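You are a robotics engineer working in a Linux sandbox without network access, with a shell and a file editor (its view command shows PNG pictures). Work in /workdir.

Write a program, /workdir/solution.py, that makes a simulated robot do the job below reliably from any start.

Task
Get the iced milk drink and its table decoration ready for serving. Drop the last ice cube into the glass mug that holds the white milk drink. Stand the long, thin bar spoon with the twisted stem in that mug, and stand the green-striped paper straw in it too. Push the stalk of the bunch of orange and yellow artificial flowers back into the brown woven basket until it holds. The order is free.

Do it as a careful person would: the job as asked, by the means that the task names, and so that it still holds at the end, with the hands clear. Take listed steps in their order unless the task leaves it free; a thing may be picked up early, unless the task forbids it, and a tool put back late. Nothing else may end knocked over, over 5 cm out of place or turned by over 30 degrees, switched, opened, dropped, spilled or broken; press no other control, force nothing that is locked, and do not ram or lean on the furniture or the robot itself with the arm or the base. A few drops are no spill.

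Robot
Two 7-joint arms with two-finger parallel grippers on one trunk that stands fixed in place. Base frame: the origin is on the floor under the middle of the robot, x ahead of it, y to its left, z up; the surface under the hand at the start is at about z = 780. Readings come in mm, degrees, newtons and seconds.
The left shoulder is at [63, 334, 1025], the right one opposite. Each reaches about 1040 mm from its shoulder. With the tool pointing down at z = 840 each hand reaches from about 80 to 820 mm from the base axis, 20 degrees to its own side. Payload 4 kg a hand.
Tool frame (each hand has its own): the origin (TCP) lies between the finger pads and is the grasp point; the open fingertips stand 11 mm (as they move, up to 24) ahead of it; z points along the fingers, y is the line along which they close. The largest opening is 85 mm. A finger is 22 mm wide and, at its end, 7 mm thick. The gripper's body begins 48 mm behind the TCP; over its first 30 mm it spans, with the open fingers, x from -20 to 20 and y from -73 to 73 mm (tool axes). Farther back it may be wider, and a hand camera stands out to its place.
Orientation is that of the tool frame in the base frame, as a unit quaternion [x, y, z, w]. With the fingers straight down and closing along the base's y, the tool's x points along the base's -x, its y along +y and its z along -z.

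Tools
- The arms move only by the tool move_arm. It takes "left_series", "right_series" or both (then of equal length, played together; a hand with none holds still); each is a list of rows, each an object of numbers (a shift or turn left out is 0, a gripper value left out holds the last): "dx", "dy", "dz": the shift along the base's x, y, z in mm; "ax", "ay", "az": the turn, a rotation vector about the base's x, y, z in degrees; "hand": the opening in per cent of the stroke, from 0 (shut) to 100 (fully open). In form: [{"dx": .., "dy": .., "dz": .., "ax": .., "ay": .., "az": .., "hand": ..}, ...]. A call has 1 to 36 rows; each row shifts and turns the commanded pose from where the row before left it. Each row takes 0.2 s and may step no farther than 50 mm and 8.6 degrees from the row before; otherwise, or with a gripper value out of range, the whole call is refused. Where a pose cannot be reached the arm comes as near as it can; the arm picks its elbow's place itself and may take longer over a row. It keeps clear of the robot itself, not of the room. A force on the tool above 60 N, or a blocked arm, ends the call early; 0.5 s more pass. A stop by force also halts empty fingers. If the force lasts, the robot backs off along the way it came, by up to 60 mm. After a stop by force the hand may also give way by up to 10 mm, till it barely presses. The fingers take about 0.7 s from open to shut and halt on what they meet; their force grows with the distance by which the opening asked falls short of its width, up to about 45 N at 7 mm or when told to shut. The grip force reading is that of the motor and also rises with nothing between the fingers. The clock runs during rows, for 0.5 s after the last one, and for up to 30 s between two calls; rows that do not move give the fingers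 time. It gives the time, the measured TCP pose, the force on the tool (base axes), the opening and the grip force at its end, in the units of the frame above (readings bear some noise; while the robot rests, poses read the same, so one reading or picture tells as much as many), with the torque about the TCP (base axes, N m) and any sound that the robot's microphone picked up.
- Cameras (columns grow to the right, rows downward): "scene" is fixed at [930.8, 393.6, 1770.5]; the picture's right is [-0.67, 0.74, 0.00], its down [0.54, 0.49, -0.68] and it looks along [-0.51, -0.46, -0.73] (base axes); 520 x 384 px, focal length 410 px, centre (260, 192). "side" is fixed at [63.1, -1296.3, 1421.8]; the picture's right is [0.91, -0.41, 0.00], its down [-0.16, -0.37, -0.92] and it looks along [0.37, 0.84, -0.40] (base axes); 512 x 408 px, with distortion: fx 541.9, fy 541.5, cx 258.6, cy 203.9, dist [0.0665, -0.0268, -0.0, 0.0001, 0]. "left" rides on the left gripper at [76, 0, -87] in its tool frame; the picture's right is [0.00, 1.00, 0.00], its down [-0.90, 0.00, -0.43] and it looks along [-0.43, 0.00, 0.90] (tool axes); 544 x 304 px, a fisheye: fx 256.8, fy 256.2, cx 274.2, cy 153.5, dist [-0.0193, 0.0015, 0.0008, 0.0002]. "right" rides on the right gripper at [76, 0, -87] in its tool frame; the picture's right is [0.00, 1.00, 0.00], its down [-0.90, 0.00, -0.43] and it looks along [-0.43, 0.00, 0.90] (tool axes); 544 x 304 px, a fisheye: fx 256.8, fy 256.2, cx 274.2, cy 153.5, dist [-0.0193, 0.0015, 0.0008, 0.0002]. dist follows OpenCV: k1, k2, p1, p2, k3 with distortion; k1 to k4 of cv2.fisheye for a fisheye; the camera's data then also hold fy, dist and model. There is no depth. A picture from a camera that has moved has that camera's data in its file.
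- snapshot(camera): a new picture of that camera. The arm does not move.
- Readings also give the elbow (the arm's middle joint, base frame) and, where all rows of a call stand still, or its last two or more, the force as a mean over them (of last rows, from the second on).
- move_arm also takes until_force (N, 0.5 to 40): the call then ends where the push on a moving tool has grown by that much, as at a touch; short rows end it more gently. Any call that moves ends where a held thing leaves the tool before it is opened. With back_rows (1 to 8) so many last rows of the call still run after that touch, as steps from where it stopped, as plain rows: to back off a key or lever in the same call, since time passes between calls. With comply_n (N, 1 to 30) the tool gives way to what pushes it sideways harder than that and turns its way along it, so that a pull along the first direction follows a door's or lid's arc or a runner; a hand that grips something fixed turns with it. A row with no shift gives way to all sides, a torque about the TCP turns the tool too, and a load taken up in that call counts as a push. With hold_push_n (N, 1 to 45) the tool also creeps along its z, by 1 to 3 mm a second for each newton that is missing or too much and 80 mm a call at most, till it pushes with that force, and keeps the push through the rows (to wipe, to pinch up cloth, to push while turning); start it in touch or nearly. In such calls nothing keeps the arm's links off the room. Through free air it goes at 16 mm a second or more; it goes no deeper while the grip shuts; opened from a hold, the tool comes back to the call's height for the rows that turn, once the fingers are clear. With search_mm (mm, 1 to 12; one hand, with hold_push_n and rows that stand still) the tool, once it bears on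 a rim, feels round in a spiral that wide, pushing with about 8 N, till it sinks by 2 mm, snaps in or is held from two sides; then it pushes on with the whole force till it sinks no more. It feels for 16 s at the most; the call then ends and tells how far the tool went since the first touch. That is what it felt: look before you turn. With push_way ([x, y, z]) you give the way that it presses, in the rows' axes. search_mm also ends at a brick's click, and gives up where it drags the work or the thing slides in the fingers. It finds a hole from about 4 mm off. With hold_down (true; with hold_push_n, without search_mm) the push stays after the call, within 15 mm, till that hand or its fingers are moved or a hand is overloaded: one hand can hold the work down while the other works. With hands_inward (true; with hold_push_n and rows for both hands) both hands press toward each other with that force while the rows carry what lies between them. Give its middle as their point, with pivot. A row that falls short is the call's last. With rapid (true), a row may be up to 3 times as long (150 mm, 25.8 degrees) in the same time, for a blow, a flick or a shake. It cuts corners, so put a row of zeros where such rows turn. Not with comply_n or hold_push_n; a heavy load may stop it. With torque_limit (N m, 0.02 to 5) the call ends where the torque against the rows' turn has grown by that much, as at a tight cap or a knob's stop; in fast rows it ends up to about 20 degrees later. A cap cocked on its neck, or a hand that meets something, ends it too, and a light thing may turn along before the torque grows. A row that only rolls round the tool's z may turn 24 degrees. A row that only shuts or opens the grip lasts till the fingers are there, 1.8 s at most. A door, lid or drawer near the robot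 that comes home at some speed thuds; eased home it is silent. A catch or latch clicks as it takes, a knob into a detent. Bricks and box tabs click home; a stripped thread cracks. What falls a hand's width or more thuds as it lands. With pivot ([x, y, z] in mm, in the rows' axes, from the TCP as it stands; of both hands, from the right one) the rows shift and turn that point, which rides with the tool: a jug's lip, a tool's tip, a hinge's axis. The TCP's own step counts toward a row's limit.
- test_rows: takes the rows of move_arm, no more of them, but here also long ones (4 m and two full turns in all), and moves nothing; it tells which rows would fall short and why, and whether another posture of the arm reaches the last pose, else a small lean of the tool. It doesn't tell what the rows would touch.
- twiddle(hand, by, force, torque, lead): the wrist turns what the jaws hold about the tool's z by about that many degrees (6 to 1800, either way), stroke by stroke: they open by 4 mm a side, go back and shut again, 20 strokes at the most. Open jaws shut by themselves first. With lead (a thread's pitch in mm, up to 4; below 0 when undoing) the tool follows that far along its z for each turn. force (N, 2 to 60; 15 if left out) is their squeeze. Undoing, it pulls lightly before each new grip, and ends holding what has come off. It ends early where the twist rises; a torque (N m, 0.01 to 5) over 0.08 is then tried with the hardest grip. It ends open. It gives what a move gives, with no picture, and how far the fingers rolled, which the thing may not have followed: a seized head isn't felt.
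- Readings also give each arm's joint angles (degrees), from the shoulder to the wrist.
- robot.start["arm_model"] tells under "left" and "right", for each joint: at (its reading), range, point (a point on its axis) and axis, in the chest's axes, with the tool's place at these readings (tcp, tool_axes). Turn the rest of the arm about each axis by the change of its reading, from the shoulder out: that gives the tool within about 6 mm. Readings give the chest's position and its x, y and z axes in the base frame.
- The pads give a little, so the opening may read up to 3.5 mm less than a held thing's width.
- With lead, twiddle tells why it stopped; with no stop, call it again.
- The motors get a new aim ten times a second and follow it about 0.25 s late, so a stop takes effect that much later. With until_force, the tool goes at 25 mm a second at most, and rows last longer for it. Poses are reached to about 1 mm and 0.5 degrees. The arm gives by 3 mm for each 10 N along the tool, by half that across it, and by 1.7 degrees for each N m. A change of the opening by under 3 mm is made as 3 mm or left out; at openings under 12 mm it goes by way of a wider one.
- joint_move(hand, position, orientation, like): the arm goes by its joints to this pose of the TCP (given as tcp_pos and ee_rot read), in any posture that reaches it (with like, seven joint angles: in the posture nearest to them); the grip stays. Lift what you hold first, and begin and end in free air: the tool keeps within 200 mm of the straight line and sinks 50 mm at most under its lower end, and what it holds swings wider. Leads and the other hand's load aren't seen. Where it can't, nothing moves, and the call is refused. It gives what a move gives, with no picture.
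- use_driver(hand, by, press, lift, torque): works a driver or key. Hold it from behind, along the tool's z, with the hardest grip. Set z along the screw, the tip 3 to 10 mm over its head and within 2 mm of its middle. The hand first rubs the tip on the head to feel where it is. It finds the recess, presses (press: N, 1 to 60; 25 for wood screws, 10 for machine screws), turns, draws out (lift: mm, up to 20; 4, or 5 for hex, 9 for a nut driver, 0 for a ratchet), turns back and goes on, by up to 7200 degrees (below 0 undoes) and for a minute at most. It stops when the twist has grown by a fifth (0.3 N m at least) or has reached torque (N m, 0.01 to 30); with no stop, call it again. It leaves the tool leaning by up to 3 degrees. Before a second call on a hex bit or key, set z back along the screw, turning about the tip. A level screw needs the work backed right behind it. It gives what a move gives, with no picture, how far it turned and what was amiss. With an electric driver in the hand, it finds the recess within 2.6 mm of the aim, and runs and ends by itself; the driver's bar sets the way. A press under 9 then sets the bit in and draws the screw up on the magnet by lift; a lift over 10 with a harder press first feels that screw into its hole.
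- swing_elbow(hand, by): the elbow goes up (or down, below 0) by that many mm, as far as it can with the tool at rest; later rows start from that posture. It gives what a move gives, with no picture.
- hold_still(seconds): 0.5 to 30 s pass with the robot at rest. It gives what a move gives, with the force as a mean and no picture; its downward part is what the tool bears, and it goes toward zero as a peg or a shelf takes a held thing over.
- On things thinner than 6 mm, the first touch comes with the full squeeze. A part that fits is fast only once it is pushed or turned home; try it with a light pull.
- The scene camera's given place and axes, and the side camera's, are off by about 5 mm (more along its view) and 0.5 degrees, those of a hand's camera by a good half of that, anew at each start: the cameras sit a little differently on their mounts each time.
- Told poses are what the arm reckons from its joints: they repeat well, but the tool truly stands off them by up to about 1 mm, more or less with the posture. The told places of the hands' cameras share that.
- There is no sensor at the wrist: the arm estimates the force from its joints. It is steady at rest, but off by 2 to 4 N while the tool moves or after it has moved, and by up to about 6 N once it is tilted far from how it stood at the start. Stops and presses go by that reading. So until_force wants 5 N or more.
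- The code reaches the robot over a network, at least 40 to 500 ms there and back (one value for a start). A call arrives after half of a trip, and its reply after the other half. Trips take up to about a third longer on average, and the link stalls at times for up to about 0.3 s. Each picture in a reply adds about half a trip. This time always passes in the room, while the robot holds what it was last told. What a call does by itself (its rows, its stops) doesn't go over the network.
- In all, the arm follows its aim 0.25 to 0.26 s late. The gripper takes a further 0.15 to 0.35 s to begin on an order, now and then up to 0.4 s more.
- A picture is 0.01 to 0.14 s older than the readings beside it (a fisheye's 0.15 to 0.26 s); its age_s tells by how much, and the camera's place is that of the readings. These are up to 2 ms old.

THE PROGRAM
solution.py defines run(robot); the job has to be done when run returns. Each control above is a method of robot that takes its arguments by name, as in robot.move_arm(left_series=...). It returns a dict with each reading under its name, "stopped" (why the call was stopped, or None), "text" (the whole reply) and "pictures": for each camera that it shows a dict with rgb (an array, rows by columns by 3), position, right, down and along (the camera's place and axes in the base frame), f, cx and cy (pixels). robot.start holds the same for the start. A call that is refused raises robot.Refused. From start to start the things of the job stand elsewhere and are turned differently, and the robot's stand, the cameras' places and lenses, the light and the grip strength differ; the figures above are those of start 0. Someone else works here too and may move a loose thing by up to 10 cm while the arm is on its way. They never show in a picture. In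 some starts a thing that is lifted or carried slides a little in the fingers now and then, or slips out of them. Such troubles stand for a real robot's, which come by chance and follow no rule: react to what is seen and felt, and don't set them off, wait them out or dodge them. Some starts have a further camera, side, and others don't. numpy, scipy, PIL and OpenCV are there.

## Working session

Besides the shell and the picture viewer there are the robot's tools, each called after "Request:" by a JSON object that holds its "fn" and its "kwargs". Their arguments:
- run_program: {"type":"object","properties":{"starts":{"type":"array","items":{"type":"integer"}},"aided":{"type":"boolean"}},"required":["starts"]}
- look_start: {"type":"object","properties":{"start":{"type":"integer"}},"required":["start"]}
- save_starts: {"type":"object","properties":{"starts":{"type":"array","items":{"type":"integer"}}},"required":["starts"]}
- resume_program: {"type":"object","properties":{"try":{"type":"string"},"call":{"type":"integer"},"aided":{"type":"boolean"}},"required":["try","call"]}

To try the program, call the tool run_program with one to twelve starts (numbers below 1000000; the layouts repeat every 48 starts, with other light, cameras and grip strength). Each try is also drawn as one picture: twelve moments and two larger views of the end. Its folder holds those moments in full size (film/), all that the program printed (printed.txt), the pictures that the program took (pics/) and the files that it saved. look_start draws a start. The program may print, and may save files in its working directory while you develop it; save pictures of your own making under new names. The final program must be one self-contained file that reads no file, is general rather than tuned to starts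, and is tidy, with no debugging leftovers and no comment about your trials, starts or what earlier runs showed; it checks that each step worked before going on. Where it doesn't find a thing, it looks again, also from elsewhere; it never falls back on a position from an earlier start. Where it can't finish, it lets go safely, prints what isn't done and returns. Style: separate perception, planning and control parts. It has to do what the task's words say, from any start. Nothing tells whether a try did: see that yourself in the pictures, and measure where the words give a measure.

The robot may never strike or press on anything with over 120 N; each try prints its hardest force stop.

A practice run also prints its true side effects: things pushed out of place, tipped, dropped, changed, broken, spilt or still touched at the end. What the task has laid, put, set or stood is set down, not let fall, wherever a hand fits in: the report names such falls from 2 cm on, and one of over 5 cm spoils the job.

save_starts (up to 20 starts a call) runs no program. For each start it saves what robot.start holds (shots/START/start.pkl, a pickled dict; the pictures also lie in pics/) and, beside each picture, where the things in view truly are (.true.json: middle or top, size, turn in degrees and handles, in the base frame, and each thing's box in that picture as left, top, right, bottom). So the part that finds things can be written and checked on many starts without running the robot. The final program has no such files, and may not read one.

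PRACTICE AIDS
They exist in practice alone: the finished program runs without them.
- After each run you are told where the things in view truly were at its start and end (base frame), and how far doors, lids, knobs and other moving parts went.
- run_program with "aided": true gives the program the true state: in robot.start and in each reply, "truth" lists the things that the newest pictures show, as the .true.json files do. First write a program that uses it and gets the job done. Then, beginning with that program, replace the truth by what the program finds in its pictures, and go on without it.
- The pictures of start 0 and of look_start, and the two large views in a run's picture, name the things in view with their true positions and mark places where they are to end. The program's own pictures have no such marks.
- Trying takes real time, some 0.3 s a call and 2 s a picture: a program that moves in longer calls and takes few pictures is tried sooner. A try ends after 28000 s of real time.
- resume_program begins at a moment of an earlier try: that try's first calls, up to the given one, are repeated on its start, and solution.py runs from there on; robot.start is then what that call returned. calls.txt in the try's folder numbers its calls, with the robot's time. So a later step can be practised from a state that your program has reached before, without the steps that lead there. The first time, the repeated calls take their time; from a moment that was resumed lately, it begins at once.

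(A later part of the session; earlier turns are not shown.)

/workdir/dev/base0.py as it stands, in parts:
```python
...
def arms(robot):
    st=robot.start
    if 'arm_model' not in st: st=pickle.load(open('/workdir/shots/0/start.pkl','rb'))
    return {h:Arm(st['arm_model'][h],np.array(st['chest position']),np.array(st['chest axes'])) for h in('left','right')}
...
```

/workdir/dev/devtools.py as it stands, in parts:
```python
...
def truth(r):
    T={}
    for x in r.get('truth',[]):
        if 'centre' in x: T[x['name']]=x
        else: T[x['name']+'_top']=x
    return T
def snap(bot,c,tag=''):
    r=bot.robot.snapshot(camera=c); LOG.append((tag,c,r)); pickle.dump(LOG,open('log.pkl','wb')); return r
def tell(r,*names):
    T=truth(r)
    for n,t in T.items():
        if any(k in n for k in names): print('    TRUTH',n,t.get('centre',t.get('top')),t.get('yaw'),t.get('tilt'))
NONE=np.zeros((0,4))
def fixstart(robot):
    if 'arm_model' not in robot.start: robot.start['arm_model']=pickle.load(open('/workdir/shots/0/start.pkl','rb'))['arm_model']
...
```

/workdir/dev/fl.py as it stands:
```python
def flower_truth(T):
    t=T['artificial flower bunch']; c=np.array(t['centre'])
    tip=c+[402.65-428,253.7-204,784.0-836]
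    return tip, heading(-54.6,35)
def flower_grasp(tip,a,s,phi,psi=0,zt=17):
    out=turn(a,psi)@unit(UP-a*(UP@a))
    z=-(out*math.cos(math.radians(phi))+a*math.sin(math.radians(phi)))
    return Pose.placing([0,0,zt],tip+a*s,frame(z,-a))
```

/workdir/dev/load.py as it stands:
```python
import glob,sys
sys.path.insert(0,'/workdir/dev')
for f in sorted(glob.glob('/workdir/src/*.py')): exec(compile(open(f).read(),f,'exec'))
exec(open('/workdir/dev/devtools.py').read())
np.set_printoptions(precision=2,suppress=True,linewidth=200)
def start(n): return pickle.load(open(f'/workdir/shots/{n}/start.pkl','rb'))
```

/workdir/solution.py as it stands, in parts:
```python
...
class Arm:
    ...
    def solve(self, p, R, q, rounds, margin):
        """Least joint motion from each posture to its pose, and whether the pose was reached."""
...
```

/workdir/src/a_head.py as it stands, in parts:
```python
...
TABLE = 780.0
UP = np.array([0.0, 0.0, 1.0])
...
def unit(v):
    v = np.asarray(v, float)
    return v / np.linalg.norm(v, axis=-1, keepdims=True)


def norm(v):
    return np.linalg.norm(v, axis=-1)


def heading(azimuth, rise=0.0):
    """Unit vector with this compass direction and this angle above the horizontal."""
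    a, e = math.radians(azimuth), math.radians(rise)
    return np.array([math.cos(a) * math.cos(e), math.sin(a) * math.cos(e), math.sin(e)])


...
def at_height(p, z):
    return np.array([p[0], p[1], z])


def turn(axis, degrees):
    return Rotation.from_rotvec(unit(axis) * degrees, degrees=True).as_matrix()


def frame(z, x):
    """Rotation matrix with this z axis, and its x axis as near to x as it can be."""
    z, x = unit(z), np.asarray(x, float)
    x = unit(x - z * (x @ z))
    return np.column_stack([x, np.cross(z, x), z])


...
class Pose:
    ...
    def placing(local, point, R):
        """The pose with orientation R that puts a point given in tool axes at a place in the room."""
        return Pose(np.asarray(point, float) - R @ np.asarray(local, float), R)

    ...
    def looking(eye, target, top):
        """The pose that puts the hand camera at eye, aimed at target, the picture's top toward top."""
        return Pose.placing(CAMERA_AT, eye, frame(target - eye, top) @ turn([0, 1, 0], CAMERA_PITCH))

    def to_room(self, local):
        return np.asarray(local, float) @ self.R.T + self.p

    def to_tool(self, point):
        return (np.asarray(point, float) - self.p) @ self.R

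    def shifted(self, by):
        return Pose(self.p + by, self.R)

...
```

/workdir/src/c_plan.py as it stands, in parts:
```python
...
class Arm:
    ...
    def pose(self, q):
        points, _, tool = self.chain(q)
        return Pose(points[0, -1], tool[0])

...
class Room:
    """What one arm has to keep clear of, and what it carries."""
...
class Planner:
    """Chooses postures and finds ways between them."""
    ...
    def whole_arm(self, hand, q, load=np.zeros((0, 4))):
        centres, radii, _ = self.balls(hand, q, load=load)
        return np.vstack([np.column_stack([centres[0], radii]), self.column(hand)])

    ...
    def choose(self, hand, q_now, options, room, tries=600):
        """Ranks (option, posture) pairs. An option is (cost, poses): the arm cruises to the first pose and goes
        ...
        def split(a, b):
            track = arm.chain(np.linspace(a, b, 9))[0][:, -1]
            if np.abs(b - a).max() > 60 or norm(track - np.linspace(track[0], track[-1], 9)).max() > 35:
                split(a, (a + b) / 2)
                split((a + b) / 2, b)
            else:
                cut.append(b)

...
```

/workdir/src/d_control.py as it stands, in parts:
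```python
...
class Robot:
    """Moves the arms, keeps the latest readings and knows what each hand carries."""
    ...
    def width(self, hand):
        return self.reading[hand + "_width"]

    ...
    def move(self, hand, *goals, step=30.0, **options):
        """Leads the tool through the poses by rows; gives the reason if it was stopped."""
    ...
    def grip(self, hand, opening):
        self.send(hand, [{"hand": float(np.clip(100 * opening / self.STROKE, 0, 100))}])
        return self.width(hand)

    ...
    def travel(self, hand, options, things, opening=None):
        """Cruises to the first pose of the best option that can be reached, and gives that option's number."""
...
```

View /workdir/tmp/m.png

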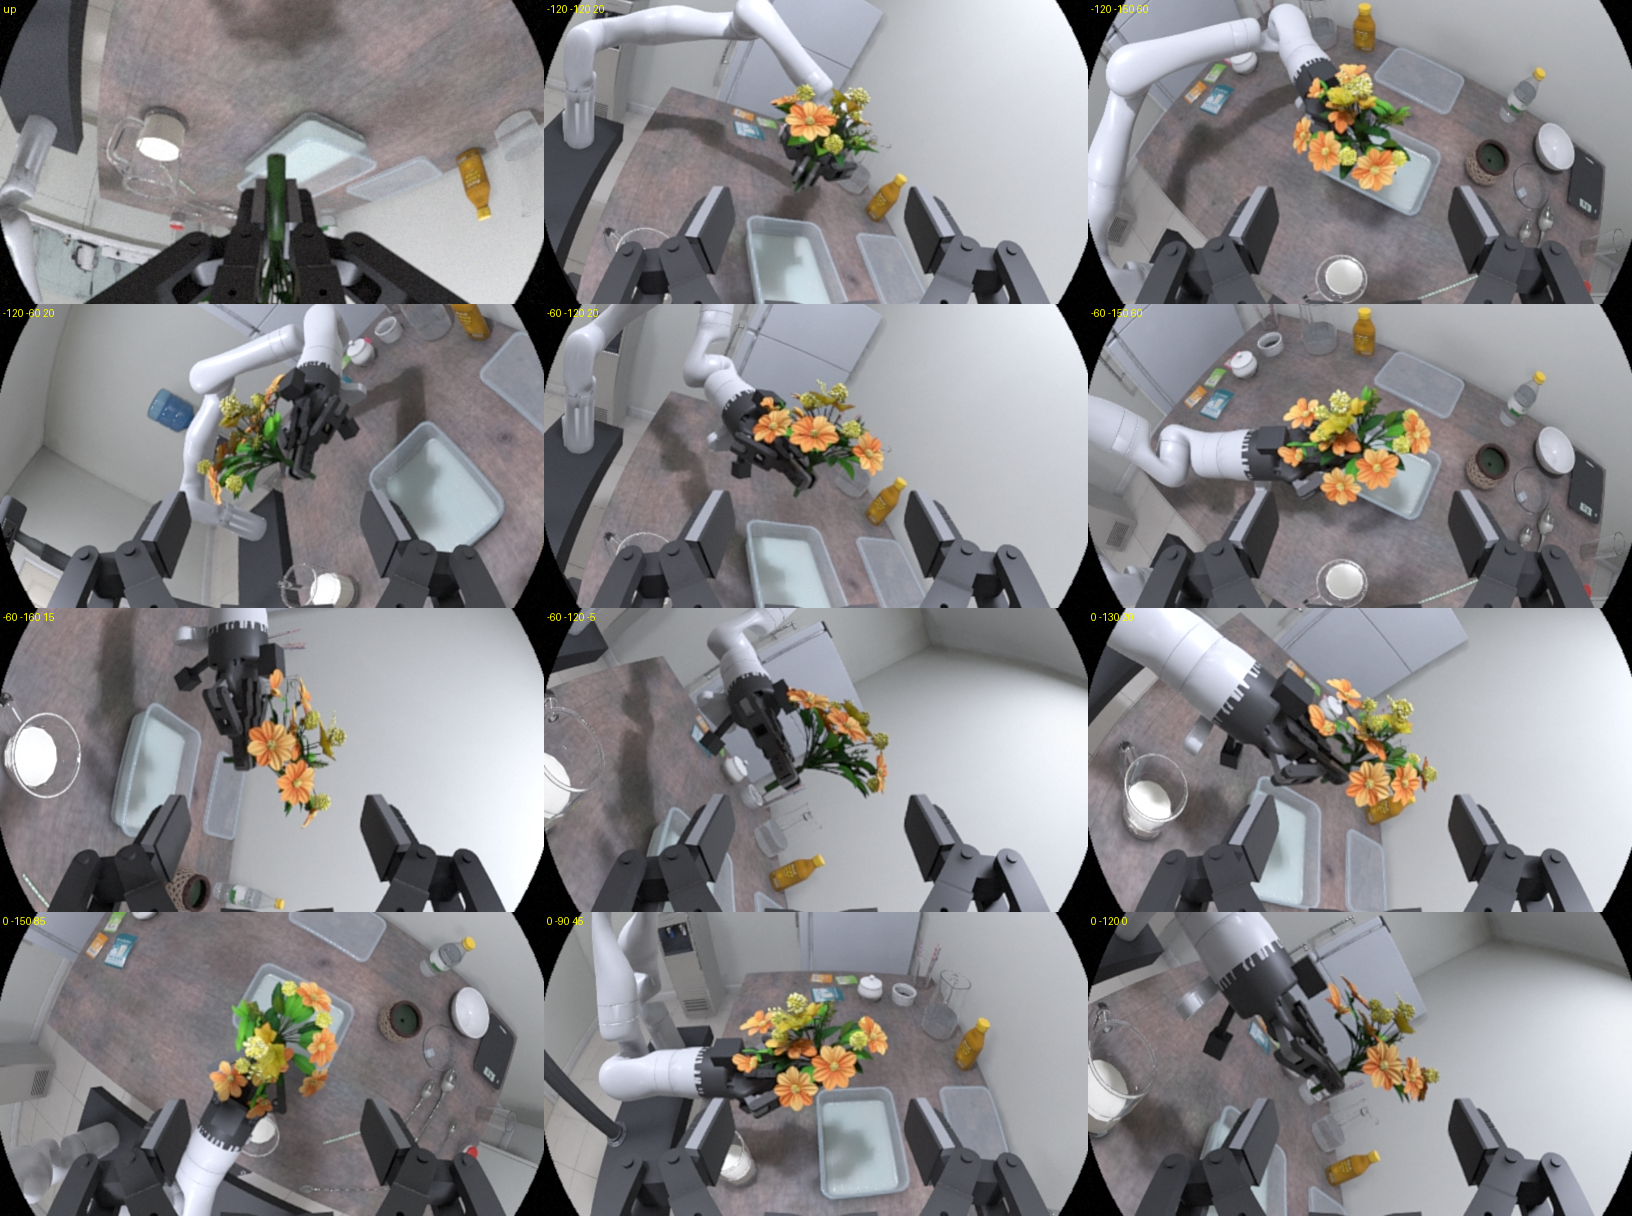

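```bash
cd /workdir && cat > dev/t2.py <<'EOF'
exec(open('dev/load.py').read())
exec(open('dev/fl.py').read())
H=np.load('tmp/hull.npy')
def boxes(w):
    h=w/2
    B=[(-11,11,h,h+8,-13,24),(-13,13,h,h+18,-28,-10),(-17.5,17.5,0,h+35,-48,-25),(-20,20,0,66,-80,-48),(-37,37,0,45,-140,-78),(-58,-35,0,18,-125,-85),(-47,47,0,47,-300,-140),(60,105,0,20,-120,-85)]
    return np.array(B,float)
def dist(P,B):
    P=P.copy(); P[:,1]=abs(P[:,1])
    lo=B[:,0::2]; hi=B[:,1::2]
    d=np.maximum(lo[None]-P[:,None],P[:,None]-hi[None])
    out=norm(np.maximum(d,0))+np.minimum(d.max(-1),0)
    return out
a=heading(-54.6,35); u=unit(UP-a*(UP@a)); v=np.cross(a,u); tip=np.array([0,0,4.])
W=tip+H@np.array([u,v,a])
W=W[H[:,2]>62]
print('psi  '+' '.join(f'phi{p:<12d}' for p in (0,10,20,30,40,50)))
for psi in range(-180,180,15):
    o=f'{psi:5d} '
    for phi in (0,10,20,30,40,50):
        G=flower_grasp(tip,a,38,phi,psi,17); B=boxes(18)
        D=dist(G.to_tool(W),B)
        cs=np.array([[b[i],sg*b[2+j],b[4+k]] for b in B for i in (0,1) for j in (0,1) for k in (0,1) for sg in (1,-1)])
        o+=f'{D.min():4.0f}/{(D.min(1)<0).sum():<5d}t{G.to_room(cs)[:,2].min():<4.0f} '
    print(o)
EOF
python dev/t2.py; rm -f tmp/m.png; python dev/hull.py
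```

```text
psi  phi0            phi10           phi20           phi30           phi40           phi50          
 -180    9/0    t-261    2/0    t-232   -7/3    t-195  -11/173  t-151  -14/1986 t-111  -16/4824 t-91  
 -165    9/0    t-262    1/0    t-233   -7/4    t-196   -8/121  t-152  -15/1640 t-111  -16/4099 t-90  
 -150    9/0    t-245    1/0    t-216   -6/9    t-179   -9/104  t-137  -14/1253 t-100  -16/3684 t-80  
 -135    8/0    t-212   -0/1    t-182   -7/19   t-146  -11/104  t-106  -16/1000 t-81   -16/3259 t-64  
 -120    7/0    t-164   -0/2    t-134   -4/35   t-99    -9/142  t-71   -15/865  t-57   -16/2884 t-42  
 -105    7/0    t-106   -0/3    t-74    -5/40   t-55   -11/246  t-43   -12/938  t-29   -16/2592 t-17  
  -90    7/0    t-51    -2/1    t-40   -11/67   t-27   -11/327  t-20   -11/1109 t-13   -15/2584 t-7   
  -75    7/0    t-29    -2/8    t-17    -7/149  t-10   -14/543  t-4    -15/1625 t2     -16/3390 t6    
  -60    7/0    t-7     -2/10   t2     -11/265  t5     -16/710  t6     -16/2133 t7     -16/4097 t8    
  -45    7/0    t6      -5/16   t6     -12/417  t7     -16/1112 t8     -16/2676 t10    -16/4708 t9    
  -30   -0/1    t8      -7/44   t8     -14/916  t10    -18/2115 t11    -17/3829 t12    -16/5739 t11   
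  -15   -0/4    t10     -7/181  t11    -13/1241 t13    -16/2633 t14    -16/4452 t15    -16/6272 t13   
    0   -3/33   t14    -15/373  t15    -18/1254 t16    -19/2798 t18    -18/4851 t18    -16/6957 t16   
   15   -4/44   t10    -15/409  t11    -15/1232 t13    -16/3045 t14    -16/5647 t15    -16/8114 t13   
   30   -2/4    t8     -11/318  t8     -16/1528 t10    -16/3504 t11    -16/6442 t12    -16/8823 t11   
   45    5/0    t6      -9/85   t6     -16/1560 t7     -16/3844 t8     -16/6442 t10    -16/8555 t9    
   60    5/0    t-7     -6/86   t2     -12/1136 t5     -16/3484 t6     -16/6166 t7     -16/8370 t8    
   75    5/0    t-29    -9/69   t-17   -15/994  t-10   -16/2987 t-4    -16/5938 t2     -16/8208 t6    
   90    4/0    t-51    -4/32   t-40   -13/767  t-27   -16/2694 t-20   -16/5866 t-13   -16/8394 t-7   
  105   10/0    t-106    1/0    t-74    -9/323  t-55   -16/1936 t-43   -16/5223 t-29   -16/8665 t-17  
  120   12/0    t-164    7/0    t-134   -2/19   t-99   -11/911  t-71   -16/4073 t-57   -16/8333 t-42  
  135   13/0    t-212    9/0    t-182    2/0    t-146   -5/243  t-106  -15/3043 t-81   -16/7322 t-64  
  150   13/0    t-245   11/0    t-216    5/0    t-179   -7/165  t-137  -14/2499 t-100  -16/6634 t-80  
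  165   11/0    t-262    3/0    t-233   -3/3    t-196   -6/191  t-152  -14/2223 t-111  -16/5815 t-90  
30964 [-72.5 -65.   40. ] [105.  80. 150.]
```

View /workdir/tmp/m.png

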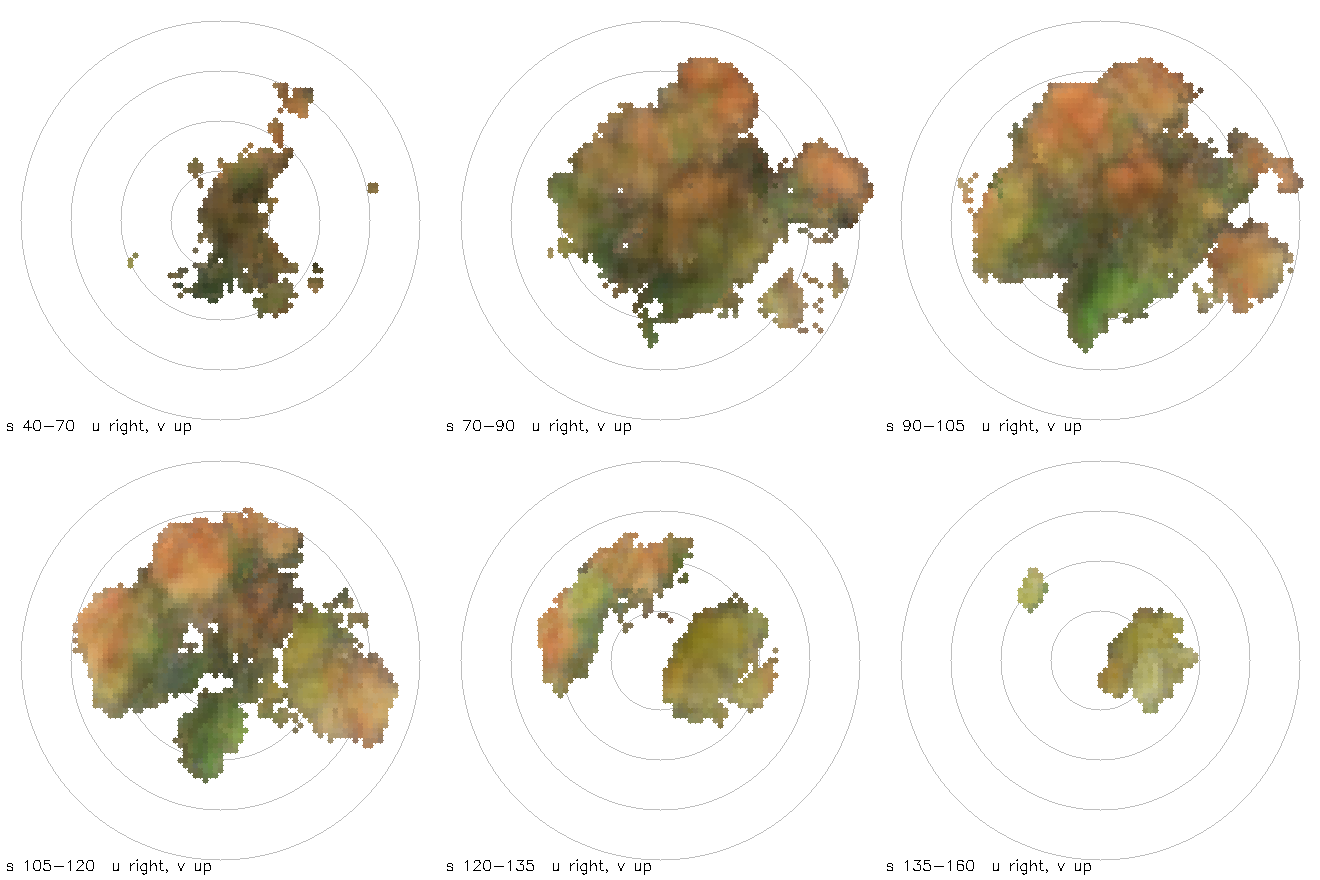

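```bash
cd /workdir && cat > dev/b.sh <<'EOF'
#!/bin/bash
cat src/a_head.py src/c_plan.py src/d_control.py dev/devtools.py dev/fl.py dev/$1.py > solution.py
EOF
chmod +x dev/b.sh; cat > dev/e7.py <<'EOF'
def run(robot):
    global trace
    fixstart(robot); bot=Robot(robot); T=truth(robot.start)
    tr=trace; trace=lambda *a:None
    tip,a=flower_truth(T)
    x=round(robot.start['left_tcp_pos'][0])
    psi,phi={458:(-60,30),436:(-60,45),450:(-45,30),444:(45,30),369:(0,30)}[x]
    G=flower_grasp(tip,a,40,phi,psi,17)
    out=turn(a,psi)@unit(UP-a*(UP@a))
    d=unit(a*0.55-out*0.83)
    if d[2]>-0.02: d=unit(a*out[2]-out*a[2]-0.05*out)
    back=G.shifted(-d*50)
    hov=back.shifted([-20,30,190])
    bot.grip('left',22)
    bot.travel('left',[(0,[hov,back,G,G.shifted(UP*200)])],NONE)
    bot.move('left',back)
    o=f'psi {psi} phi {phi} d {d.round(2)} a.d {a@d:.2f}: '
    def rec():
        t=truth(bot.reading)['artificial flower bunch']
        return f"[{t['centre'][0]:.0f} {t['centre'][1]:.0f} {t['centre'][2]:.0f} {t['yaw']:.0f} {t['tilt']}] "
    last=None
    for t in range(48,-1,-3):
        bot.move('left',G.shifted(-d*t)); r=rec()
        if r!=last: o+=f'{t}:{r}'
        last=r
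    snap(bot,'left'); snap(bot,'side'); snap(bot,'scene')
    bot.grip('left',0); o+=' shut '+rec()+str(bot.width('left'))
    bot.move('left',G.shifted(UP*100),step=10); o+=rec()
    snap(bot,'left')
    print(o)
EOF
dev/b.sh e7
```

```text
(no output)
```

Request:
{"fn": "run_program", "kwargs": {"starts": [0,1,2,3,4], "aided": true}}

```text
start 0: the program crashed; ended at 1 s after 1 calls; force stops 0; side effects: none; picture: runs/015_start0/film.png
truly, at the start (base frame, mm): ice cube middle [772.0, -374.0, 796.0], turned 143.0 degrees; glass mug middle [364.0, -48.0, 846.0], turned 153.0 degrees; bar spoon middle [327.0, -378.0, 784.0], turned 113.0 degrees; glass mug top [385.0, -59.0, 791.0], turned 153.0 degrees; paper straw middle [485.0, -302.0, 783.0], turned -46.0 degrees; woven flower basket middle [783.0, -237.0, 826.0], turned 39.0 degrees; artificial flower bunch middle [428.0, 204.0, 836.0], turned -138.0 degrees; clear plastic tub middle [650.0, 0.0, 812.0], turned -88.0 degrees; coconut jelly middle [649.0, 0.0, 790.0]
truly, at the end (base frame, mm): ice cube middle [772.0, -374.0, 796.0], turned 143.0 degrees; glass mug middle [364.0, -48.0, 846.0], turned 153.0 degrees; bar spoon middle [327.0, -378.0, 784.0], turned 113.0 degrees; glass mug top [385.0, -59.0, 791.0], turned 153.0 degrees; paper straw middle [485.0, -302.0, 783.0], turned -46.0 degrees; woven flower basket middle [783.0, -237.0, 826.0], turned 39.0 degrees; artificial flower bunch middle [428.0, 204.0, 836.0], turned -138.0 degrees; clear plastic tub middle [650.0, 0.0, 812.0], turned -88.0 degrees; coconut jelly middle [649.0, 0.0, 790.0]
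Traceback (most recent call last):
  File "solution.py", line 482, in run
    bot.travel('left',[(0,[hov,back,G,G.shifted(UP*200)])],NONE)
    ~~~~~~~~~~^^^^^^^^^^^^^^^^^^^^^^^^^^^^^^^^^^^^^^^^^^^^^^^^^^
  File "solution.py", line 424, in travel
    raise Trouble(f"the {hand} arm finds no way to where it is needed")
<run_path>.Trouble: the left arm finds no way to where it is needed

start 1: the program crashed; ended at 1 s after 1 calls; force stops 0; side effects: none; picture: runs/015_start1/film.png
truly, at the start (base frame, mm): ice cube middle [822.0, -324.0, 796.0], turned 143.0 degrees; glass mug middle [404.0, 84.0, 846.0], turned -79.0 degrees; bar spoon middle [357.0, -211.0, 784.0], turned 102.0 degrees; glass mug top [399.0, 107.0, 791.0], turned -79.0 degrees; paper straw middle [450.0, -405.0, 783.0], turned -70.0 degrees; woven flower basket middle [570.0, -158.0, 826.0], turned 78.0 degrees; artificial flower bunch middle [478.0, 254.0, 836.0], turned -138.0 degrees; clear plastic tub middle [700.0, 50.0, 812.0], turned -88.0 degrees; coconut jelly middle [699.0, 50.0, 790.0]
truly, at the end (base frame, mm): ice cube middle [822.0, -324.0, 796.0], turned 143.0 degrees; glass mug middle [404.0, 84.0, 846.0], turned -79.0 degrees; bar spoon middle [357.0, -211.0, 784.0], turned 102.0 degrees; glass mug top [399.0, 107.0, 791.0], turned -79.0 degrees; paper straw middle [450.0, -405.0, 783.0], turned -70.0 degrees; woven flower basket middle [570.0, -158.0, 826.0], turned 78.0 degrees; artificial flower bunch middle [478.0, 254.0, 836.0], turned -138.0 degrees; clear plastic tub middle [700.0, 50.0, 812.0], turned -88.0 degrees; coconut jelly middle [699.0, 50.0, 790.0]
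Traceback (most recent call last):
  File "solution.py", line 482, in run
    bot.travel('left',[(0,[hov,back,G,G.shifted(UP*200)])],NONE)
    ~~~~~~~~~~^^^^^^^^^^^^^^^^^^^^^^^^^^^^^^^^^^^^^^^^^^^^^^^^^^
  File "solution.py", line 424, in travel
    raise Trouble(f"the {hand} arm finds no way to where it is needed")
<run_path>.Trouble: the left arm finds no way to where it is needed

start 2: the program crashed; ended at 1 s after 1 calls; force stops 0; side effects: none; picture: runs/015_start2/film.png
truly, at the start (base frame, mm): ice cube middle [872.0, -324.0, 796.0], turned 143.0 degrees; glass mug middle [551.0, 9.0, 846.0], turned -7.0 degrees; bar spoon middle [387.0, -325.0, 784.0], turned -105.0 degrees; glass mug top [528.0, 12.0, 791.0], turned -7.0 degrees; paper straw middle [537.0, -252.0, 783.0], turned 94.0 degrees; woven flower basket middle [944.0, -150.0, 826.0], turned 164.0 degrees; artificial flower bunch middle [528.0, 254.0, 836.0], turned -138.0 degrees; clear plastic tub middle [750.0, 50.0, 812.0], turned -88.0 degrees; coconut jelly middle [749.0, 50.0, 790.0]
truly, at the end (base frame, mm): ice cube middle [872.0, -324.0, 796.0], turned 143.0 degrees; glass mug middle [551.0, 9.0, 846.0], turned -7.0 degrees; bar spoon middle [387.0, -325.0, 784.0], turned -105.0 degrees; glass mug top [528.0, 12.0, 791.0], turned -7.0 degrees; paper straw middle [537.0, -252.0, 783.0], turned 94.0 degrees; woven flower basket middle [944.0, -150.0, 826.0], turned 164.0 degrees; artificial flower bunch middle [528.0, 254.0, 836.0], turned -138.0 degrees; clear plastic tub middle [750.0, 50.0, 812.0], turned -88.0 degrees; coconut jelly middle [749.0, 50.0, 790.0]
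Traceback (most recent call last):
  File "solution.py", line 482, in run
    bot.travel('left',[(0,[hov,back,G,G.shifted(UP*200)])],NONE)
    ~~~~~~~~~~^^^^^^^^^^^^^^^^^^^^^^^^^^^^^^^^^^^^^^^^^^^^^^^^^^
  File "solution.py", line 424, in travel
    raise Trouble(f"the {hand} arm finds no way to where it is needed")
<run_path>.Trouble: the left arm finds no way to where it is needed

start 3: the program crashed; ended at 1 s after 1 calls; force stops 0; side effects: none; picture: runs/015_start3/film.png
truly, at the start (base frame, mm): ice cube middle [772.0, -274.0, 796.0], turned 143.0 degrees; glass mug middle [311.0, 38.0, 846.0], turned 91.0 degrees; bar spoon middle [352.0, -412.0, 784.0], turned -41.0 degrees; glass mug top [311.0, 14.0, 791.0], turned 91.0 degrees; paper straw middle [465.0, -115.0, 783.0], turned -169.0 degrees; woven flower basket middle [774.0, -133.0, 826.0], turned 142.0 degrees; artificial flower bunch middle [428.0, 304.0, 836.0], turned -138.0 degrees; clear plastic tub middle [650.0, 100.0, 812.0], turned -88.0 degrees; coconut jelly middle [649.0, 100.0, 790.0]
truly, at the end (base frame, mm): ice cube middle [772.0, -274.0, 796.0], turned 143.0 degrees; glass mug middle [311.0, 38.0, 846.0], turned 91.0 degrees; bar spoon middle [352.0, -412.0, 784.0], turned -41.0 degrees; glass mug top [311.0, 14.0, 791.0], turned 91.0 degrees; paper straw middle [465.0, -115.0, 783.0], turned -169.0 degrees; woven flower basket middle [774.0, -133.0, 826.0], turned 142.0 degrees; artificial flower bunch middle [428.0, 304.0, 836.0], turned -138.0 degrees; clear plastic tub middle [650.0, 100.0, 812.0], turned -88.0 degrees; coconut jelly middle [649.0, 100.0, 790.0]
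Traceback (most recent call last):
  File "solution.py", line 482, in run
    bot.travel('left',[(0,[hov,back,G,G.shifted(UP*200)])],NONE)
    ~~~~~~~~~~^^^^^^^^^^^^^^^^^^^^^^^^^^^^^^^^^^^^^^^^^^^^^^^^^^
  File "solution.py", line 424, in travel
    raise Trouble(f"the {hand} arm finds no way to where it is needed")
<run_path>.Trouble: the left arm finds no way to where it is needed

start 4: the program ran to its end; ended at 42 s after 29 calls; force stops 0; side effects: none; picture: runs/015_start4/film.png
truly, at the start (base frame, mm): ice cube middle [822.0, -274.0, 796.0], turned 143.0 degrees; glass mug middle [375.0, 53.0, 846.0], turned -80.0 degrees; bar spoon middle [443.0, -215.0, 784.0], turned 0.0 degrees; glass mug top [371.0, 76.0, 791.0], turned -80.0 degrees; paper straw middle [449.0, -339.0, 783.0], turned -110.0 degrees; woven flower basket middle [867.0, -129.0, 826.0], turned -173.0 degrees; artificial flower bunch middle [478.0, 304.0, 836.0], turned -138.0 degrees
truly, at the end (base frame, mm): ice cube middle [822.0, -274.0, 796.0], turned 143.0 degrees; glass mug middle [375.0, 53.0, 846.0], turned -80.0 degrees; bar spoon middle [443.0, -215.0, 784.0], turned 0.0 degrees; glass mug top [371.0, 76.0, 791.0], turned -80.0 degrees; paper straw middle [449.0, -339.0, 783.0], turned -110.0 degrees; woven flower basket middle [867.0, -129.0, 826.0], turned -173.0 degrees; artificial flower bunch middle [497.0, 281.0, 836.0], turned -134.0 degrees; clear plastic tub middle [700.0, 100.0, 812.0], turned -88.0 degrees; coconut jelly middle [699.0, 100.0, 790.0]; milk powder sachet middle [640.0, 670.0, 786.0], turned -82.0 degrees; milk powder sachet tear strip middle [697.0, 678.0, 784.0], turned -82.0 degrees
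psi 0 phi 30 d [ 0.54 -0.76 -0.37] a.d 0.55: 48:[478 304 836 -138 55] 30:[479 303 836 -138 55] 27:[480 303 836 -139 55] 24:[483 301 836 -139 55] 21:[485 298 836 -139 55] 18:[486 297 836 -139 55] 15:[488 295 836 -139 55] 12:[490 292 836 -139 55] 9:[492 291 836 -139 55] 6:[494 289 836 -138 55] 3:[495 287 836 -138 55] 0:[497 285 836 -138 55]  shut [498 285 836 -139 55] 0.0[497 281 836 -134 55]
```

```bash
cd /workdir && cat > dev/fl.py <<'EOF'
def flower_truth(T):
    t=T['artificial flower bunch']; c=np.array(t['centre']); R=turn(UP,t['yaw']+138)
    tip=c+R@[402.65-428,253.7-204,784.0-836]
    return tip, R@heading(-54.6,35)
def flower_grasp(tip,a,s,phi,psi=0,zt=17):
    out=turn(a,psi)@unit(UP-a*(UP@a))
    z=-(out*math.cos(math.radians(phi))+a*math.sin(math.radians(phi)))
    return Pose.placing([0,0,zt],tip+a*s,frame(z,-a))
EOF
cat > dev/e7.py <<'EOF'
def run(robot):
    global trace
    fixstart(robot); bot=Robot(robot); T=truth(robot.start)
    tr=trace; trace=lambda *a:None
    Planner.UNSEEN=TABLE+25
    bot.grip('left',22)
    res=[]
    for psi,phi in ((-60,30),(-60,20),(-45,20),(-45,30),(-30,20),(-15,20),(0,15),(15,20),(30,20),(45,20),(60,20),(-60,45),(0,45),(-45,45)):
        T.update(truth(bot.reading))
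        tip,a=flower_truth(T)
        G=flower_grasp(tip,a,40,phi,psi,17)
        out=turn(a,psi)@unit(UP-a*(UP@a))
        d=unit(a*0.75-out*0.66)
        if d[2]>-0.02: d=unit(a*out[2]-out*a[2]-0.05*out)
        back=G.shifted(-d*70)
        hov=back.shifted([-20,30,200])
        try: bot.travel('left',[(0,[hov,back,G])],NONE)
        except Trouble: print(psi,phi,'no way'); continue
        bot.move('left',back)
        def rec():
            t=truth(bot.reading)['artificial flower bunch']
            return (*t['centre'],t['yaw'],t['tilt'])
        first=rec()
        for t in range(68,-9,-2):
            bot.move('left',G.shifted(-d*t))
            if rec()!=first: break
        P=bot.pose('left'); res.append((psi,phi,t,tip,a,P.p,P.R))
        print(f'psi {psi} phi {phi} a.d {a@d:.2f} t {t}',first,rec())
        bot.move('left',back,hov)
    pickle.dump(res,open('res.pkl','wb'))
EOF
dev/b.sh e7
```

```text
(no output)
```

Request:
{"fn": "run_program", "kwargs": {"starts": [2], "aided": true}}

```text
start 2: the program ran to its end; ended at 216 s after 192 calls; force stops 0; side effects: none; picture: runs/016_start2/film.png
truly, at the start (base frame, mm): ice cube middle [872.0, -324.0, 796.0], turned 143.0 degrees; glass mug middle [551.0, 9.0, 846.0], turned -7.0 degrees; bar spoon middle [387.0, -325.0, 784.0], turned -105.0 degrees; glass mug top [528.0, 12.0, 791.0], turned -7.0 degrees; paper straw middle [537.0, -252.0, 783.0], turned 94.0 degrees; woven flower basket middle [944.0, -150.0, 826.0], turned 164.0 degrees; artificial flower bunch middle [528.0, 254.0, 836.0], turned -138.0 degrees; clear plastic tub middle [750.0, 50.0, 812.0], turned -88.0 degrees; coconut jelly middle [749.0, 50.0, 790.0]
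truly, at the end (base frame, mm): ice cube middle [872.0, -324.0, 796.0], turned 143.0 degrees; glass mug middle [551.0, 9.0, 846.0], turned -7.0 degrees; bar spoon middle [387.0, -325.0, 784.0], turned -105.0 degrees; glass mug top [528.0, 12.0, 791.0], turned -7.0 degrees; paper straw middle [537.0, -252.0, 783.0], turned 94.0 degrees; woven flower basket middle [944.0, -150.0, 826.0], turned 164.0 degrees; artificial flower bunch middle [553.0, 254.0, 825.0], turned -179.0 degrees; milk powder sachet middle [690.0, 620.0, 786.0], turned -82.0 degrees
-60 30 no way
-60 20 no way
-45 20 no way
-45 30 no way
psi -30 phi 20 a.d 0.75 t 14 (528.0, 254.0, 836.0, -138.0, 55) (528.0, 253.0, 836.0, -138.0, 55)
psi -15 phi 20 a.d 0.75 t 26 (528.0, 253.0, 836.0, -138.0, 55) (528.0, 252.0, 836.0, -138.0, 55)
psi 0 phi 15 a.d 0.75 t 16 (528.0, 252.0, 836.0, -138.0, 55) (528.0, 251.0, 836.0, -138.0, 55)
psi 15 phi 20 a.d 0.75 t 22 (528.0, 251.0, 836.0, -138.0, 55) (529.0, 250.0, 836.0, -138.0, 55)
psi 30 phi 20 a.d 0.75 t 6 (529.0, 250.0, 836.0, -138.0, 55) (530.0, 250.0, 836.0, -138.0, 55)
45 20 no way
psi 60 phi 20 a.d 0.55 t 12 (530.0, 250.0, 836.0, -138.0, 55) (531.0, 249.0, 836.0, -137.0, 55)
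-60 45 no way
psi 0 phi 45 a.d 0.75 t 68 (552.0, 255.0, 824.0, -177.0, 55) (553.0, 254.0, 825.0, -179.0, 55)
-45 45 no way
```

```bash
cd /workdir && cat >> dev/fl.py <<'EOF'
def flower_grasp2(tip,a,s,phi,psi=0,zt=17):
    G=flower_grasp(tip,a,s,phi,psi,zt)
    return Pose(G.p,G.R@turn(UP,180))
EOF
cat > dev/t3.py <<'EOF'
exec(open('dev/t2.py').read().split("a=heading")[0])
for psi,phi,t,tip,a,p,R in pickle.load(open(glob.glob('runs/016*/res.pkl')[0],'rb')):
    u=unit(UP-a*(UP@a)); v=np.cross(a,u); Hh=H[H[:,2]>62]; W=tip+Hh@np.array([u,v,a])
    D=dist(Pose(p,R).to_tool(W),boxes(22)); k=np.unravel_index(D.argmin(),D.shape)
    print(psi,phi,t,round(D.min(),1),(D.min(1)<0).sum(),'box',k[1],Hh[k[0]],Pose(p,R).to_tool(W[k[0]]))
a=heading(-54.6,35); u=unit(UP-a*(UP@a)); v=np.cross(a,u); tip=np.array([0,0,4.])
W=tip+H@np.array([u,v,a]); W=W[H[:,2]>62]
for psi in range(-180,180,15):
    o=f'{psi:5d} '
    for phi in (0,10,20,30,40):
        G=flower_grasp2(tip,a,38,phi,psi,19); B=boxes(18)
        D=dist(G.to_tool(W),B)
        o+=f'{D.min():4.0f}/{(D.min(1)<0).sum():<5d} '
    print(o)
EOF
python dev/t3.py
```

```text
-30 20 14 -6.4 73 box 4 [ 80.  -55.   87.5] [-25.2    6.41 -84.9 ]
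-15 20 26 -1.3 14 box 5 [ 95. -25. 100.] [-46.65  -1.34 -86.79]
0 15 16 -10.0 158 box 4 [105.   17.5  82.5] [-26.93 -18.9  -88.  ]
15 20 22 -10.1 225 box 4 [105.  15.  80.] [-22.27  12.25 -88.11]
30 20 6 -13.8 1128 box 3 [77.5 17.5 67.5] [ -4.89  25.01 -61.82]
60 20 12 -9.1 324 box 3 [45.  62.5 67.5] [ -8.63   9.08 -58.03]
0 45 68 -13.4 362 box 4 [105.   17.5  82.5] [-23.59 -16.97 -91.51]
 -180   10/0        2/0       -5/3      -10/132    -15/1867  
 -165    9/0        1/0       -7/4      -10/109    -15/1562  
 -150    9/0        1/0       -6/7       -7/98     -13/1221  
 -135    9/0        1/0       -6/17     -11/98     -15/959   
 -120    8/0        1/0       -4/28      -8/128    -14/811   
 -105    8/0       -0/1       -4/32      -9/212    -12/877   
  -90    7/0       -2/1       -9/52     -11/292    -11/1036  
  -75    7/0       -2/5       -7/137    -14/488    -14/1511  
  -60    7/0       -2/8      -10/258    -16/678    -16/2075  
  -45    7/0       -5/13     -12/376    -16/1067   -15/2566  
  -30    1/0       -5/33     -14/849    -16/2003   -15/3680  
  -15   -0/2       -6/120    -12/1198   -16/2580   -16/4305  
    0   -2/4      -14/294    -17/1199   -17/2706   -16/4625  
   15   -2/8      -13/341    -15/1152   -16/2897   -16/5371  
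   30   -1/3      -10/255    -14/1472   -16/3419   -16/6214  
   45    4/0       -9/81     -15/1499   -16/3794   -15/6313  
   60    5/0       -6/81     -12/1098   -16/3378   -16/6005  
   75    5/0       -9/63     -16/961    -16/2904   -16/5772  
   90    5/0       -3/27     -13/739    -16/2616   -16/5691  
  105   11/0        1/0       -9/298    -16/1818   -16/4994  
  120   13/0        7/0       -2/15     -10/810    -16/3832  
  135   14/0       10/0        3/0       -5/216    -14/2811  
  150   13/0       11/0        5/0       -6/116    -14/2333  
  165   12/0        4/0       -2/2       -7/134    -14/2086  
```

```bash
cd /workdir && cat > dev/e8.py <<'EOF'
def run(robot):
    global trace
    fixstart(robot); bot=Robot(robot); T=truth(robot.start)
    tr=trace; trace=lambda *a:None
    Planner.UNSEEN=TABLE+40
    tip,a=flower_truth(T); psi,phi=40,15
    G=flower_grasp2(tip,a,39,phi,psi,19)
    out=turn(a,psi)@unit(UP-a*(UP@a)); d=unit(a*0.5-out*0.86)
    back=G.shifted(-d*70); hov=back.shifted([-20,30,160])
    bot.grip('left',22)
    bot.travel('left',[(0,[hov,back,G,G.shifted(UP*200)])],NONE)
    bot.move('left',back); bot.move('left',G,step=10); tell(bot.reading,'bunch')
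    bot.grip('left',0); tell(bot.reading,'bunch'); print(bot.width('left'))
    bot.move('left',G.shifted(UP*200),step=10); tell(snap(bot,'left','up'),'bunch')
    tl=G.to_tool(tip); al=a@G.R; print('tip local',tl,al)
    bot.load['left']=np.array([[*(tl+al*100),85.]])
    hole=at_height(T['woven flower basket']['centre'],842)
    R0=frame(al,[0,0,1])
    opts=[]
    for az in range(-90,31,10):
        R=frame(UP,heading(az))@R0.T
        opts.append((abs(az+50)/2,[Pose.placing(tl,hole+UP*h,R) for h in (170,0)]))
    k=bot.travel('left',opts,NONE); print('az',-90+10*k)
    P=opts[k][1][1]
    bot.move('left',P.shifted(UP*45),step=10); tell(snap(bot,'left','hover'),'bunch')
    az=-90+10*k
    for vaz,el,dist in ((az-90,12,170),(az-40,12,170),(az-60,40,200)):
        t=hole+UP*55
        try: bot.travel('right',[(abs(r)/3,[Pose.looking(t+heading(vaz,el)*dist+UP*170,t+UP*170,turn(heading(vaz,el),r)@heading(vaz,el+90)),Pose.looking(t+heading(vaz,el)*dist,t,turn(heading(vaz,el),r)@heading(vaz,el+90))]) for r in (180,)],NONE)
        except Trouble: print('no view',vaz,el); continue
        A=bot.aim['right']; bot.move('right',A.shifted(-UP*170))
        snap(bot,'right',f'{vaz} {el}'); bot.move('right',A)
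    print(bot.reading['text'])
EOF
dev/b.sh e8
```

```text
(no output)
```

Request:
{"fn": "run_program", "kwargs": {"starts": [1], "aided": true}}

```text
start 1: the program crashed; ended at 1 s after 1 calls; force stops 0; side effects: none; picture: runs/017_start1/film.png
truly, at the start (base frame, mm): ice cube middle [822.0, -324.0, 796.0], turned 143.0 degrees; glass mug middle [404.0, 84.0, 846.0], turned -79.0 degrees; bar spoon middle [357.0, -211.0, 784.0], turned 102.0 degrees; glass mug top [399.0, 107.0, 791.0], turned -79.0 degrees; paper straw middle [450.0, -405.0, 783.0], turned -70.0 degrees; woven flower basket middle [570.0, -158.0, 826.0], turned 78.0 degrees; artificial flower bunch middle [478.0, 254.0, 836.0], turned -138.0 degrees; clear plastic tub middle [700.0, 50.0, 812.0], turned -88.0 degrees; coconut jelly middle [699.0, 50.0, 790.0]
truly, at the end (base frame, mm): ice cube middle [822.0, -324.0, 796.0], turned 143.0 degrees; glass mug middle [404.0, 84.0, 846.0], turned -79.0 degrees; bar spoon middle [357.0, -211.0, 784.0], turned 102.0 degrees; glass mug top [399.0, 107.0, 791.0], turned -79.0 degrees; paper straw middle [450.0, -405.0, 783.0], turned -70.0 degrees; woven flower basket middle [570.0, -158.0, 826.0], turned 78.0 degrees; artificial flower bunch middle [478.0, 254.0, 836.0], turned -138.0 degrees; clear plastic tub middle [700.0, 50.0, 812.0], turned -88.0 degrees; coconut jelly middle [699.0, 50.0, 790.0]
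Traceback (most recent call last):
  File "solution.py", line 481, in run
    bot.travel('left',[(0,[hov,back,G,G.shifted(UP*200)])],NONE)
    ~~~~~~~~~~^^^^^^^^^^^^^^^^^^^^^^^^^^^^^^^^^^^^^^^^^^^^^^^^^^
  File "solution.py", line 424, in travel
    raise Trouble(f"the {hand} arm finds no way to where it is needed")
<run_path>.Trouble: the left arm finds no way to where it is needed
```

```bash
cd /workdir && cat > dev/t4.py <<'EOF'
exec(open('dev/load.py').read()); exec(open('dev/fl.py').read())
import json
Planner.UNSEEN=TABLE+40
for n in (0,1,2):
  S=start(n); pl=Planner(S)
  T={x['name']:x for x in json.load(open(f'shots/{n}/pics/000_scene.true.json'))['things'] if 'centre' in x}
  tip,a=flower_truth(T)
  room=Room(pl.whole_arm('right',np.array(S['right_joint angles'])),NONE,NONE,22)
  for g in (flower_grasp,flower_grasp2):
   for phi in (0,15):
    o=f'{n} {g.__name__:14s} {phi:2d} '
    for psi in range(-60,76,15):
        G=g(tip,a,39,phi,psi,19)
        out=turn(a,psi)@unit(UP-a*(UP@a)); d=unit(a*0.5-out*0.86)
        back=G.shifted(-d*50); hov=back.shifted([0,0,160])
        r=pl.choose('left',np.array(S['left_joint angles']),[(0,[hov,back,G])],room,150)
        o+=f'{psi}:{round(r[0][2]) if r else "-":<5}'
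    print(o)
EOF
python dev/t4.py
```

```text
0 flower_grasp    0 -60:41   -45:32   -30:31   -15:35   0:98   15:-    30:-    45:-    60:-    75:-    
0 flower_grasp   15 -60:69   -45:32   -30:31   -15:33   0:66   15:-    30:-    45:-    60:85   75:-    
0 flower_grasp2   0 -60:29   -45:18   -30:17   -15:21   0:89   15:-    30:-    45:-    60:-    75:-    
0 flower_grasp2  15 -60:54   -45:16   -30:15   -15:17   0:57   15:-    30:-    45:-    60:100  75:-    
1 flower_grasp    0 -60:93   -45:34   -30:30   -15:30   0:48   15:-    30:-    45:-    60:-    75:-    
1 flower_grasp   15 -60:-    -45:49   -30:31   -15:31   0:33   15:75   30:-    45:-    60:-    75:-    
1 flower_grasp2   0 -60:77   -45:18   -30:13   -15:14   0:33   15:-    30:-    45:-    60:-    75:-    
1 flower_grasp2  15 -60:-    -45:31   -30:12   -15:12   0:14   15:68   30:-    45:-    60:-    75:-    
2 flower_grasp    0 -60:-    -45:45   -30:31   -15:30   0:31   15:83   30:-    45:-    60:-    75:-    
2 flower_grasp   15 -60:-    -45:77   -30:31   -15:31   0:32   15:42   30:87   45:-    60:75   75:-    
2 flower_grasp2   0 -60:-    -45:29   -30:14   -15:14   0:16   15:77   30:-    45:-    60:-    75:-    
2 flower_grasp2  15 -60:-    -45:59   -30:13   -15:13   0:14   15:35   30:85   45:-    60:90   75:-    
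```

```bash
cd /workdir && sed -i 's/psi,phi=40,15/psi,phi=-45,15/; s/hov=back.shifted(\[-20,30,160\])/hov=back.shifted([0,0,160])/; s/-d\*70/-d*50/' dev/e8.py && dev/b.sh e8 && cat > dev/mock.py <<'EOF'
"""ideal kinematic stand-in, to catch planner failures before a real try:  python dev/mock.py START"""
import sys,pickle,json,runpy,os,copy
import numpy as np
from scipy.spatial.transform import Rotation
G=runpy.run_path('/workdir/solution.py')
class Mock:
    class Refused(Exception): pass
    def __init__(s,n):
        s.start=pickle.load(open(f'/workdir/shots/{n}/start.pkl','rb'))
        s.start['truth']=json.load(open(f'/workdir/shots/{n}/pics/000_scene.true.json'))['things']
        s.pl=G['Planner'](s.start); s.r=dict(s.start)
    def put(s,h,q):
        P=s.pl.arms[h].pose(q); s.r=dict(s.r); s.r[h+'_joint angles']=list(q); s.r[h+'_tcp_pos']=list(P.p); s.r[h+'_ee_rot']=list(Rotation.from_matrix(P.R).as_quat()); return s.r
    def move_arm(s,left_series=None,right_series=None,**k):
        for h,rows in (('left',left_series),('right',right_series)):
            if not rows: continue
            q=np.array([s.r[h+'_joint angles']]); P=s.pl.arms[h].pose(q[0]); p,R=P.p,P.R
            for r in rows:
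                p=p+[r.get(k,0) for k in ('dx','dy','dz')]; R=Rotation.from_rotvec([r.get(k,0) for k in ('ax','ay','az')],degrees=True).as_matrix()@R
                q,ok=s.pl.arms[h].solve(p[None],R[None],q,5,0)
                if not ok[0]: print('MOCK short',h)
                if 'hand' in r: s.r[h+'_width']=max(8.5,r['hand']*.85)
            s.put(h,q[0])
        return s.r
    def joint_move(s,hand,position,orientation,like): return s.put(hand,np.array(like))
    def snapshot(s,camera): return s.r
    def hold_still(s,seconds): return s.r
os.chdir('/workdir/tmp')
G['run'](Mock(int(sys.argv[1])))
EOF
python dev/mock.py 1 | cut -c1-200 | head -20
```

```text
    TRUTH artificial flower bunch [478.0, 254.0, 836.0] -138.0 55
    TRUTH artificial flower bunch [478.0, 254.0, 836.0] -138.0 55
8.5
    TRUTH artificial flower bunch [478.0, 254.0, 836.0] -138.0 55
tip local [-3.76711072e+01  5.27493863e-14  2.90939428e+01] [ 9.65925826e-01  1.18416966e-16 -2.58819045e-01]
az -50
    TRUTH artificial flower bunch [478.0, 254.0, 836.0] -138.0 55
no view -140 12
no view -90 12
no view -110 40
clock: 0.0
left_tcp_pos: [436.3, 142.7, 1102.2]
left_ee_rot: [0.0, 1.0, 0.0, -0.001]
left_wrist_force: [0.0, 0.0, 0.0]
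left_wrist_torque: [0.0, 0.0, 0.0]
left_width: 85.3
left_grip_force: 0.0
left_joint angles: [6.1, 17.0, -28.4, 78.1, 7.9, 87.0, 146.1]
left_elbow: [180.0, 322.7, 1427.9]
right_tcp_pos: [315.0, -205.5, 1197.7]
```

```bash
cd /workdir && sed -i 's/((az-90,12,170),(az-40,12,170),(az-60,40,200))/((az-90,12,270),(az-130,12,270),(az-60,30,290))/; s/for r in (180,)/for r in (180,150,-150,120,-120)/; s/abs(r)\/3/-abs(r)\/3/' dev/e8.py && dev/b.sh e8 && python dev/mock.py 1 | cut -c1-200 | head -10
```

```text
    TRUTH artificial flower bunch [478.0, 254.0, 836.0] -138.0 55
    TRUTH artificial flower bunch [478.0, 254.0, 836.0] -138.0 55
8.5
    TRUTH artificial flower bunch [478.0, 254.0, 836.0] -138.0 55
tip local [-3.76711072e+01  5.27493863e-14  2.90939428e+01] [ 9.65925826e-01  1.18416966e-16 -2.58819045e-01]
az -50
    TRUTH artificial flower bunch [478.0, 254.0, 836.0] -138.0 55
no view -180 12
clock: 0.0
left_tcp_pos: [436.3, 142.7, 1102.2]
```

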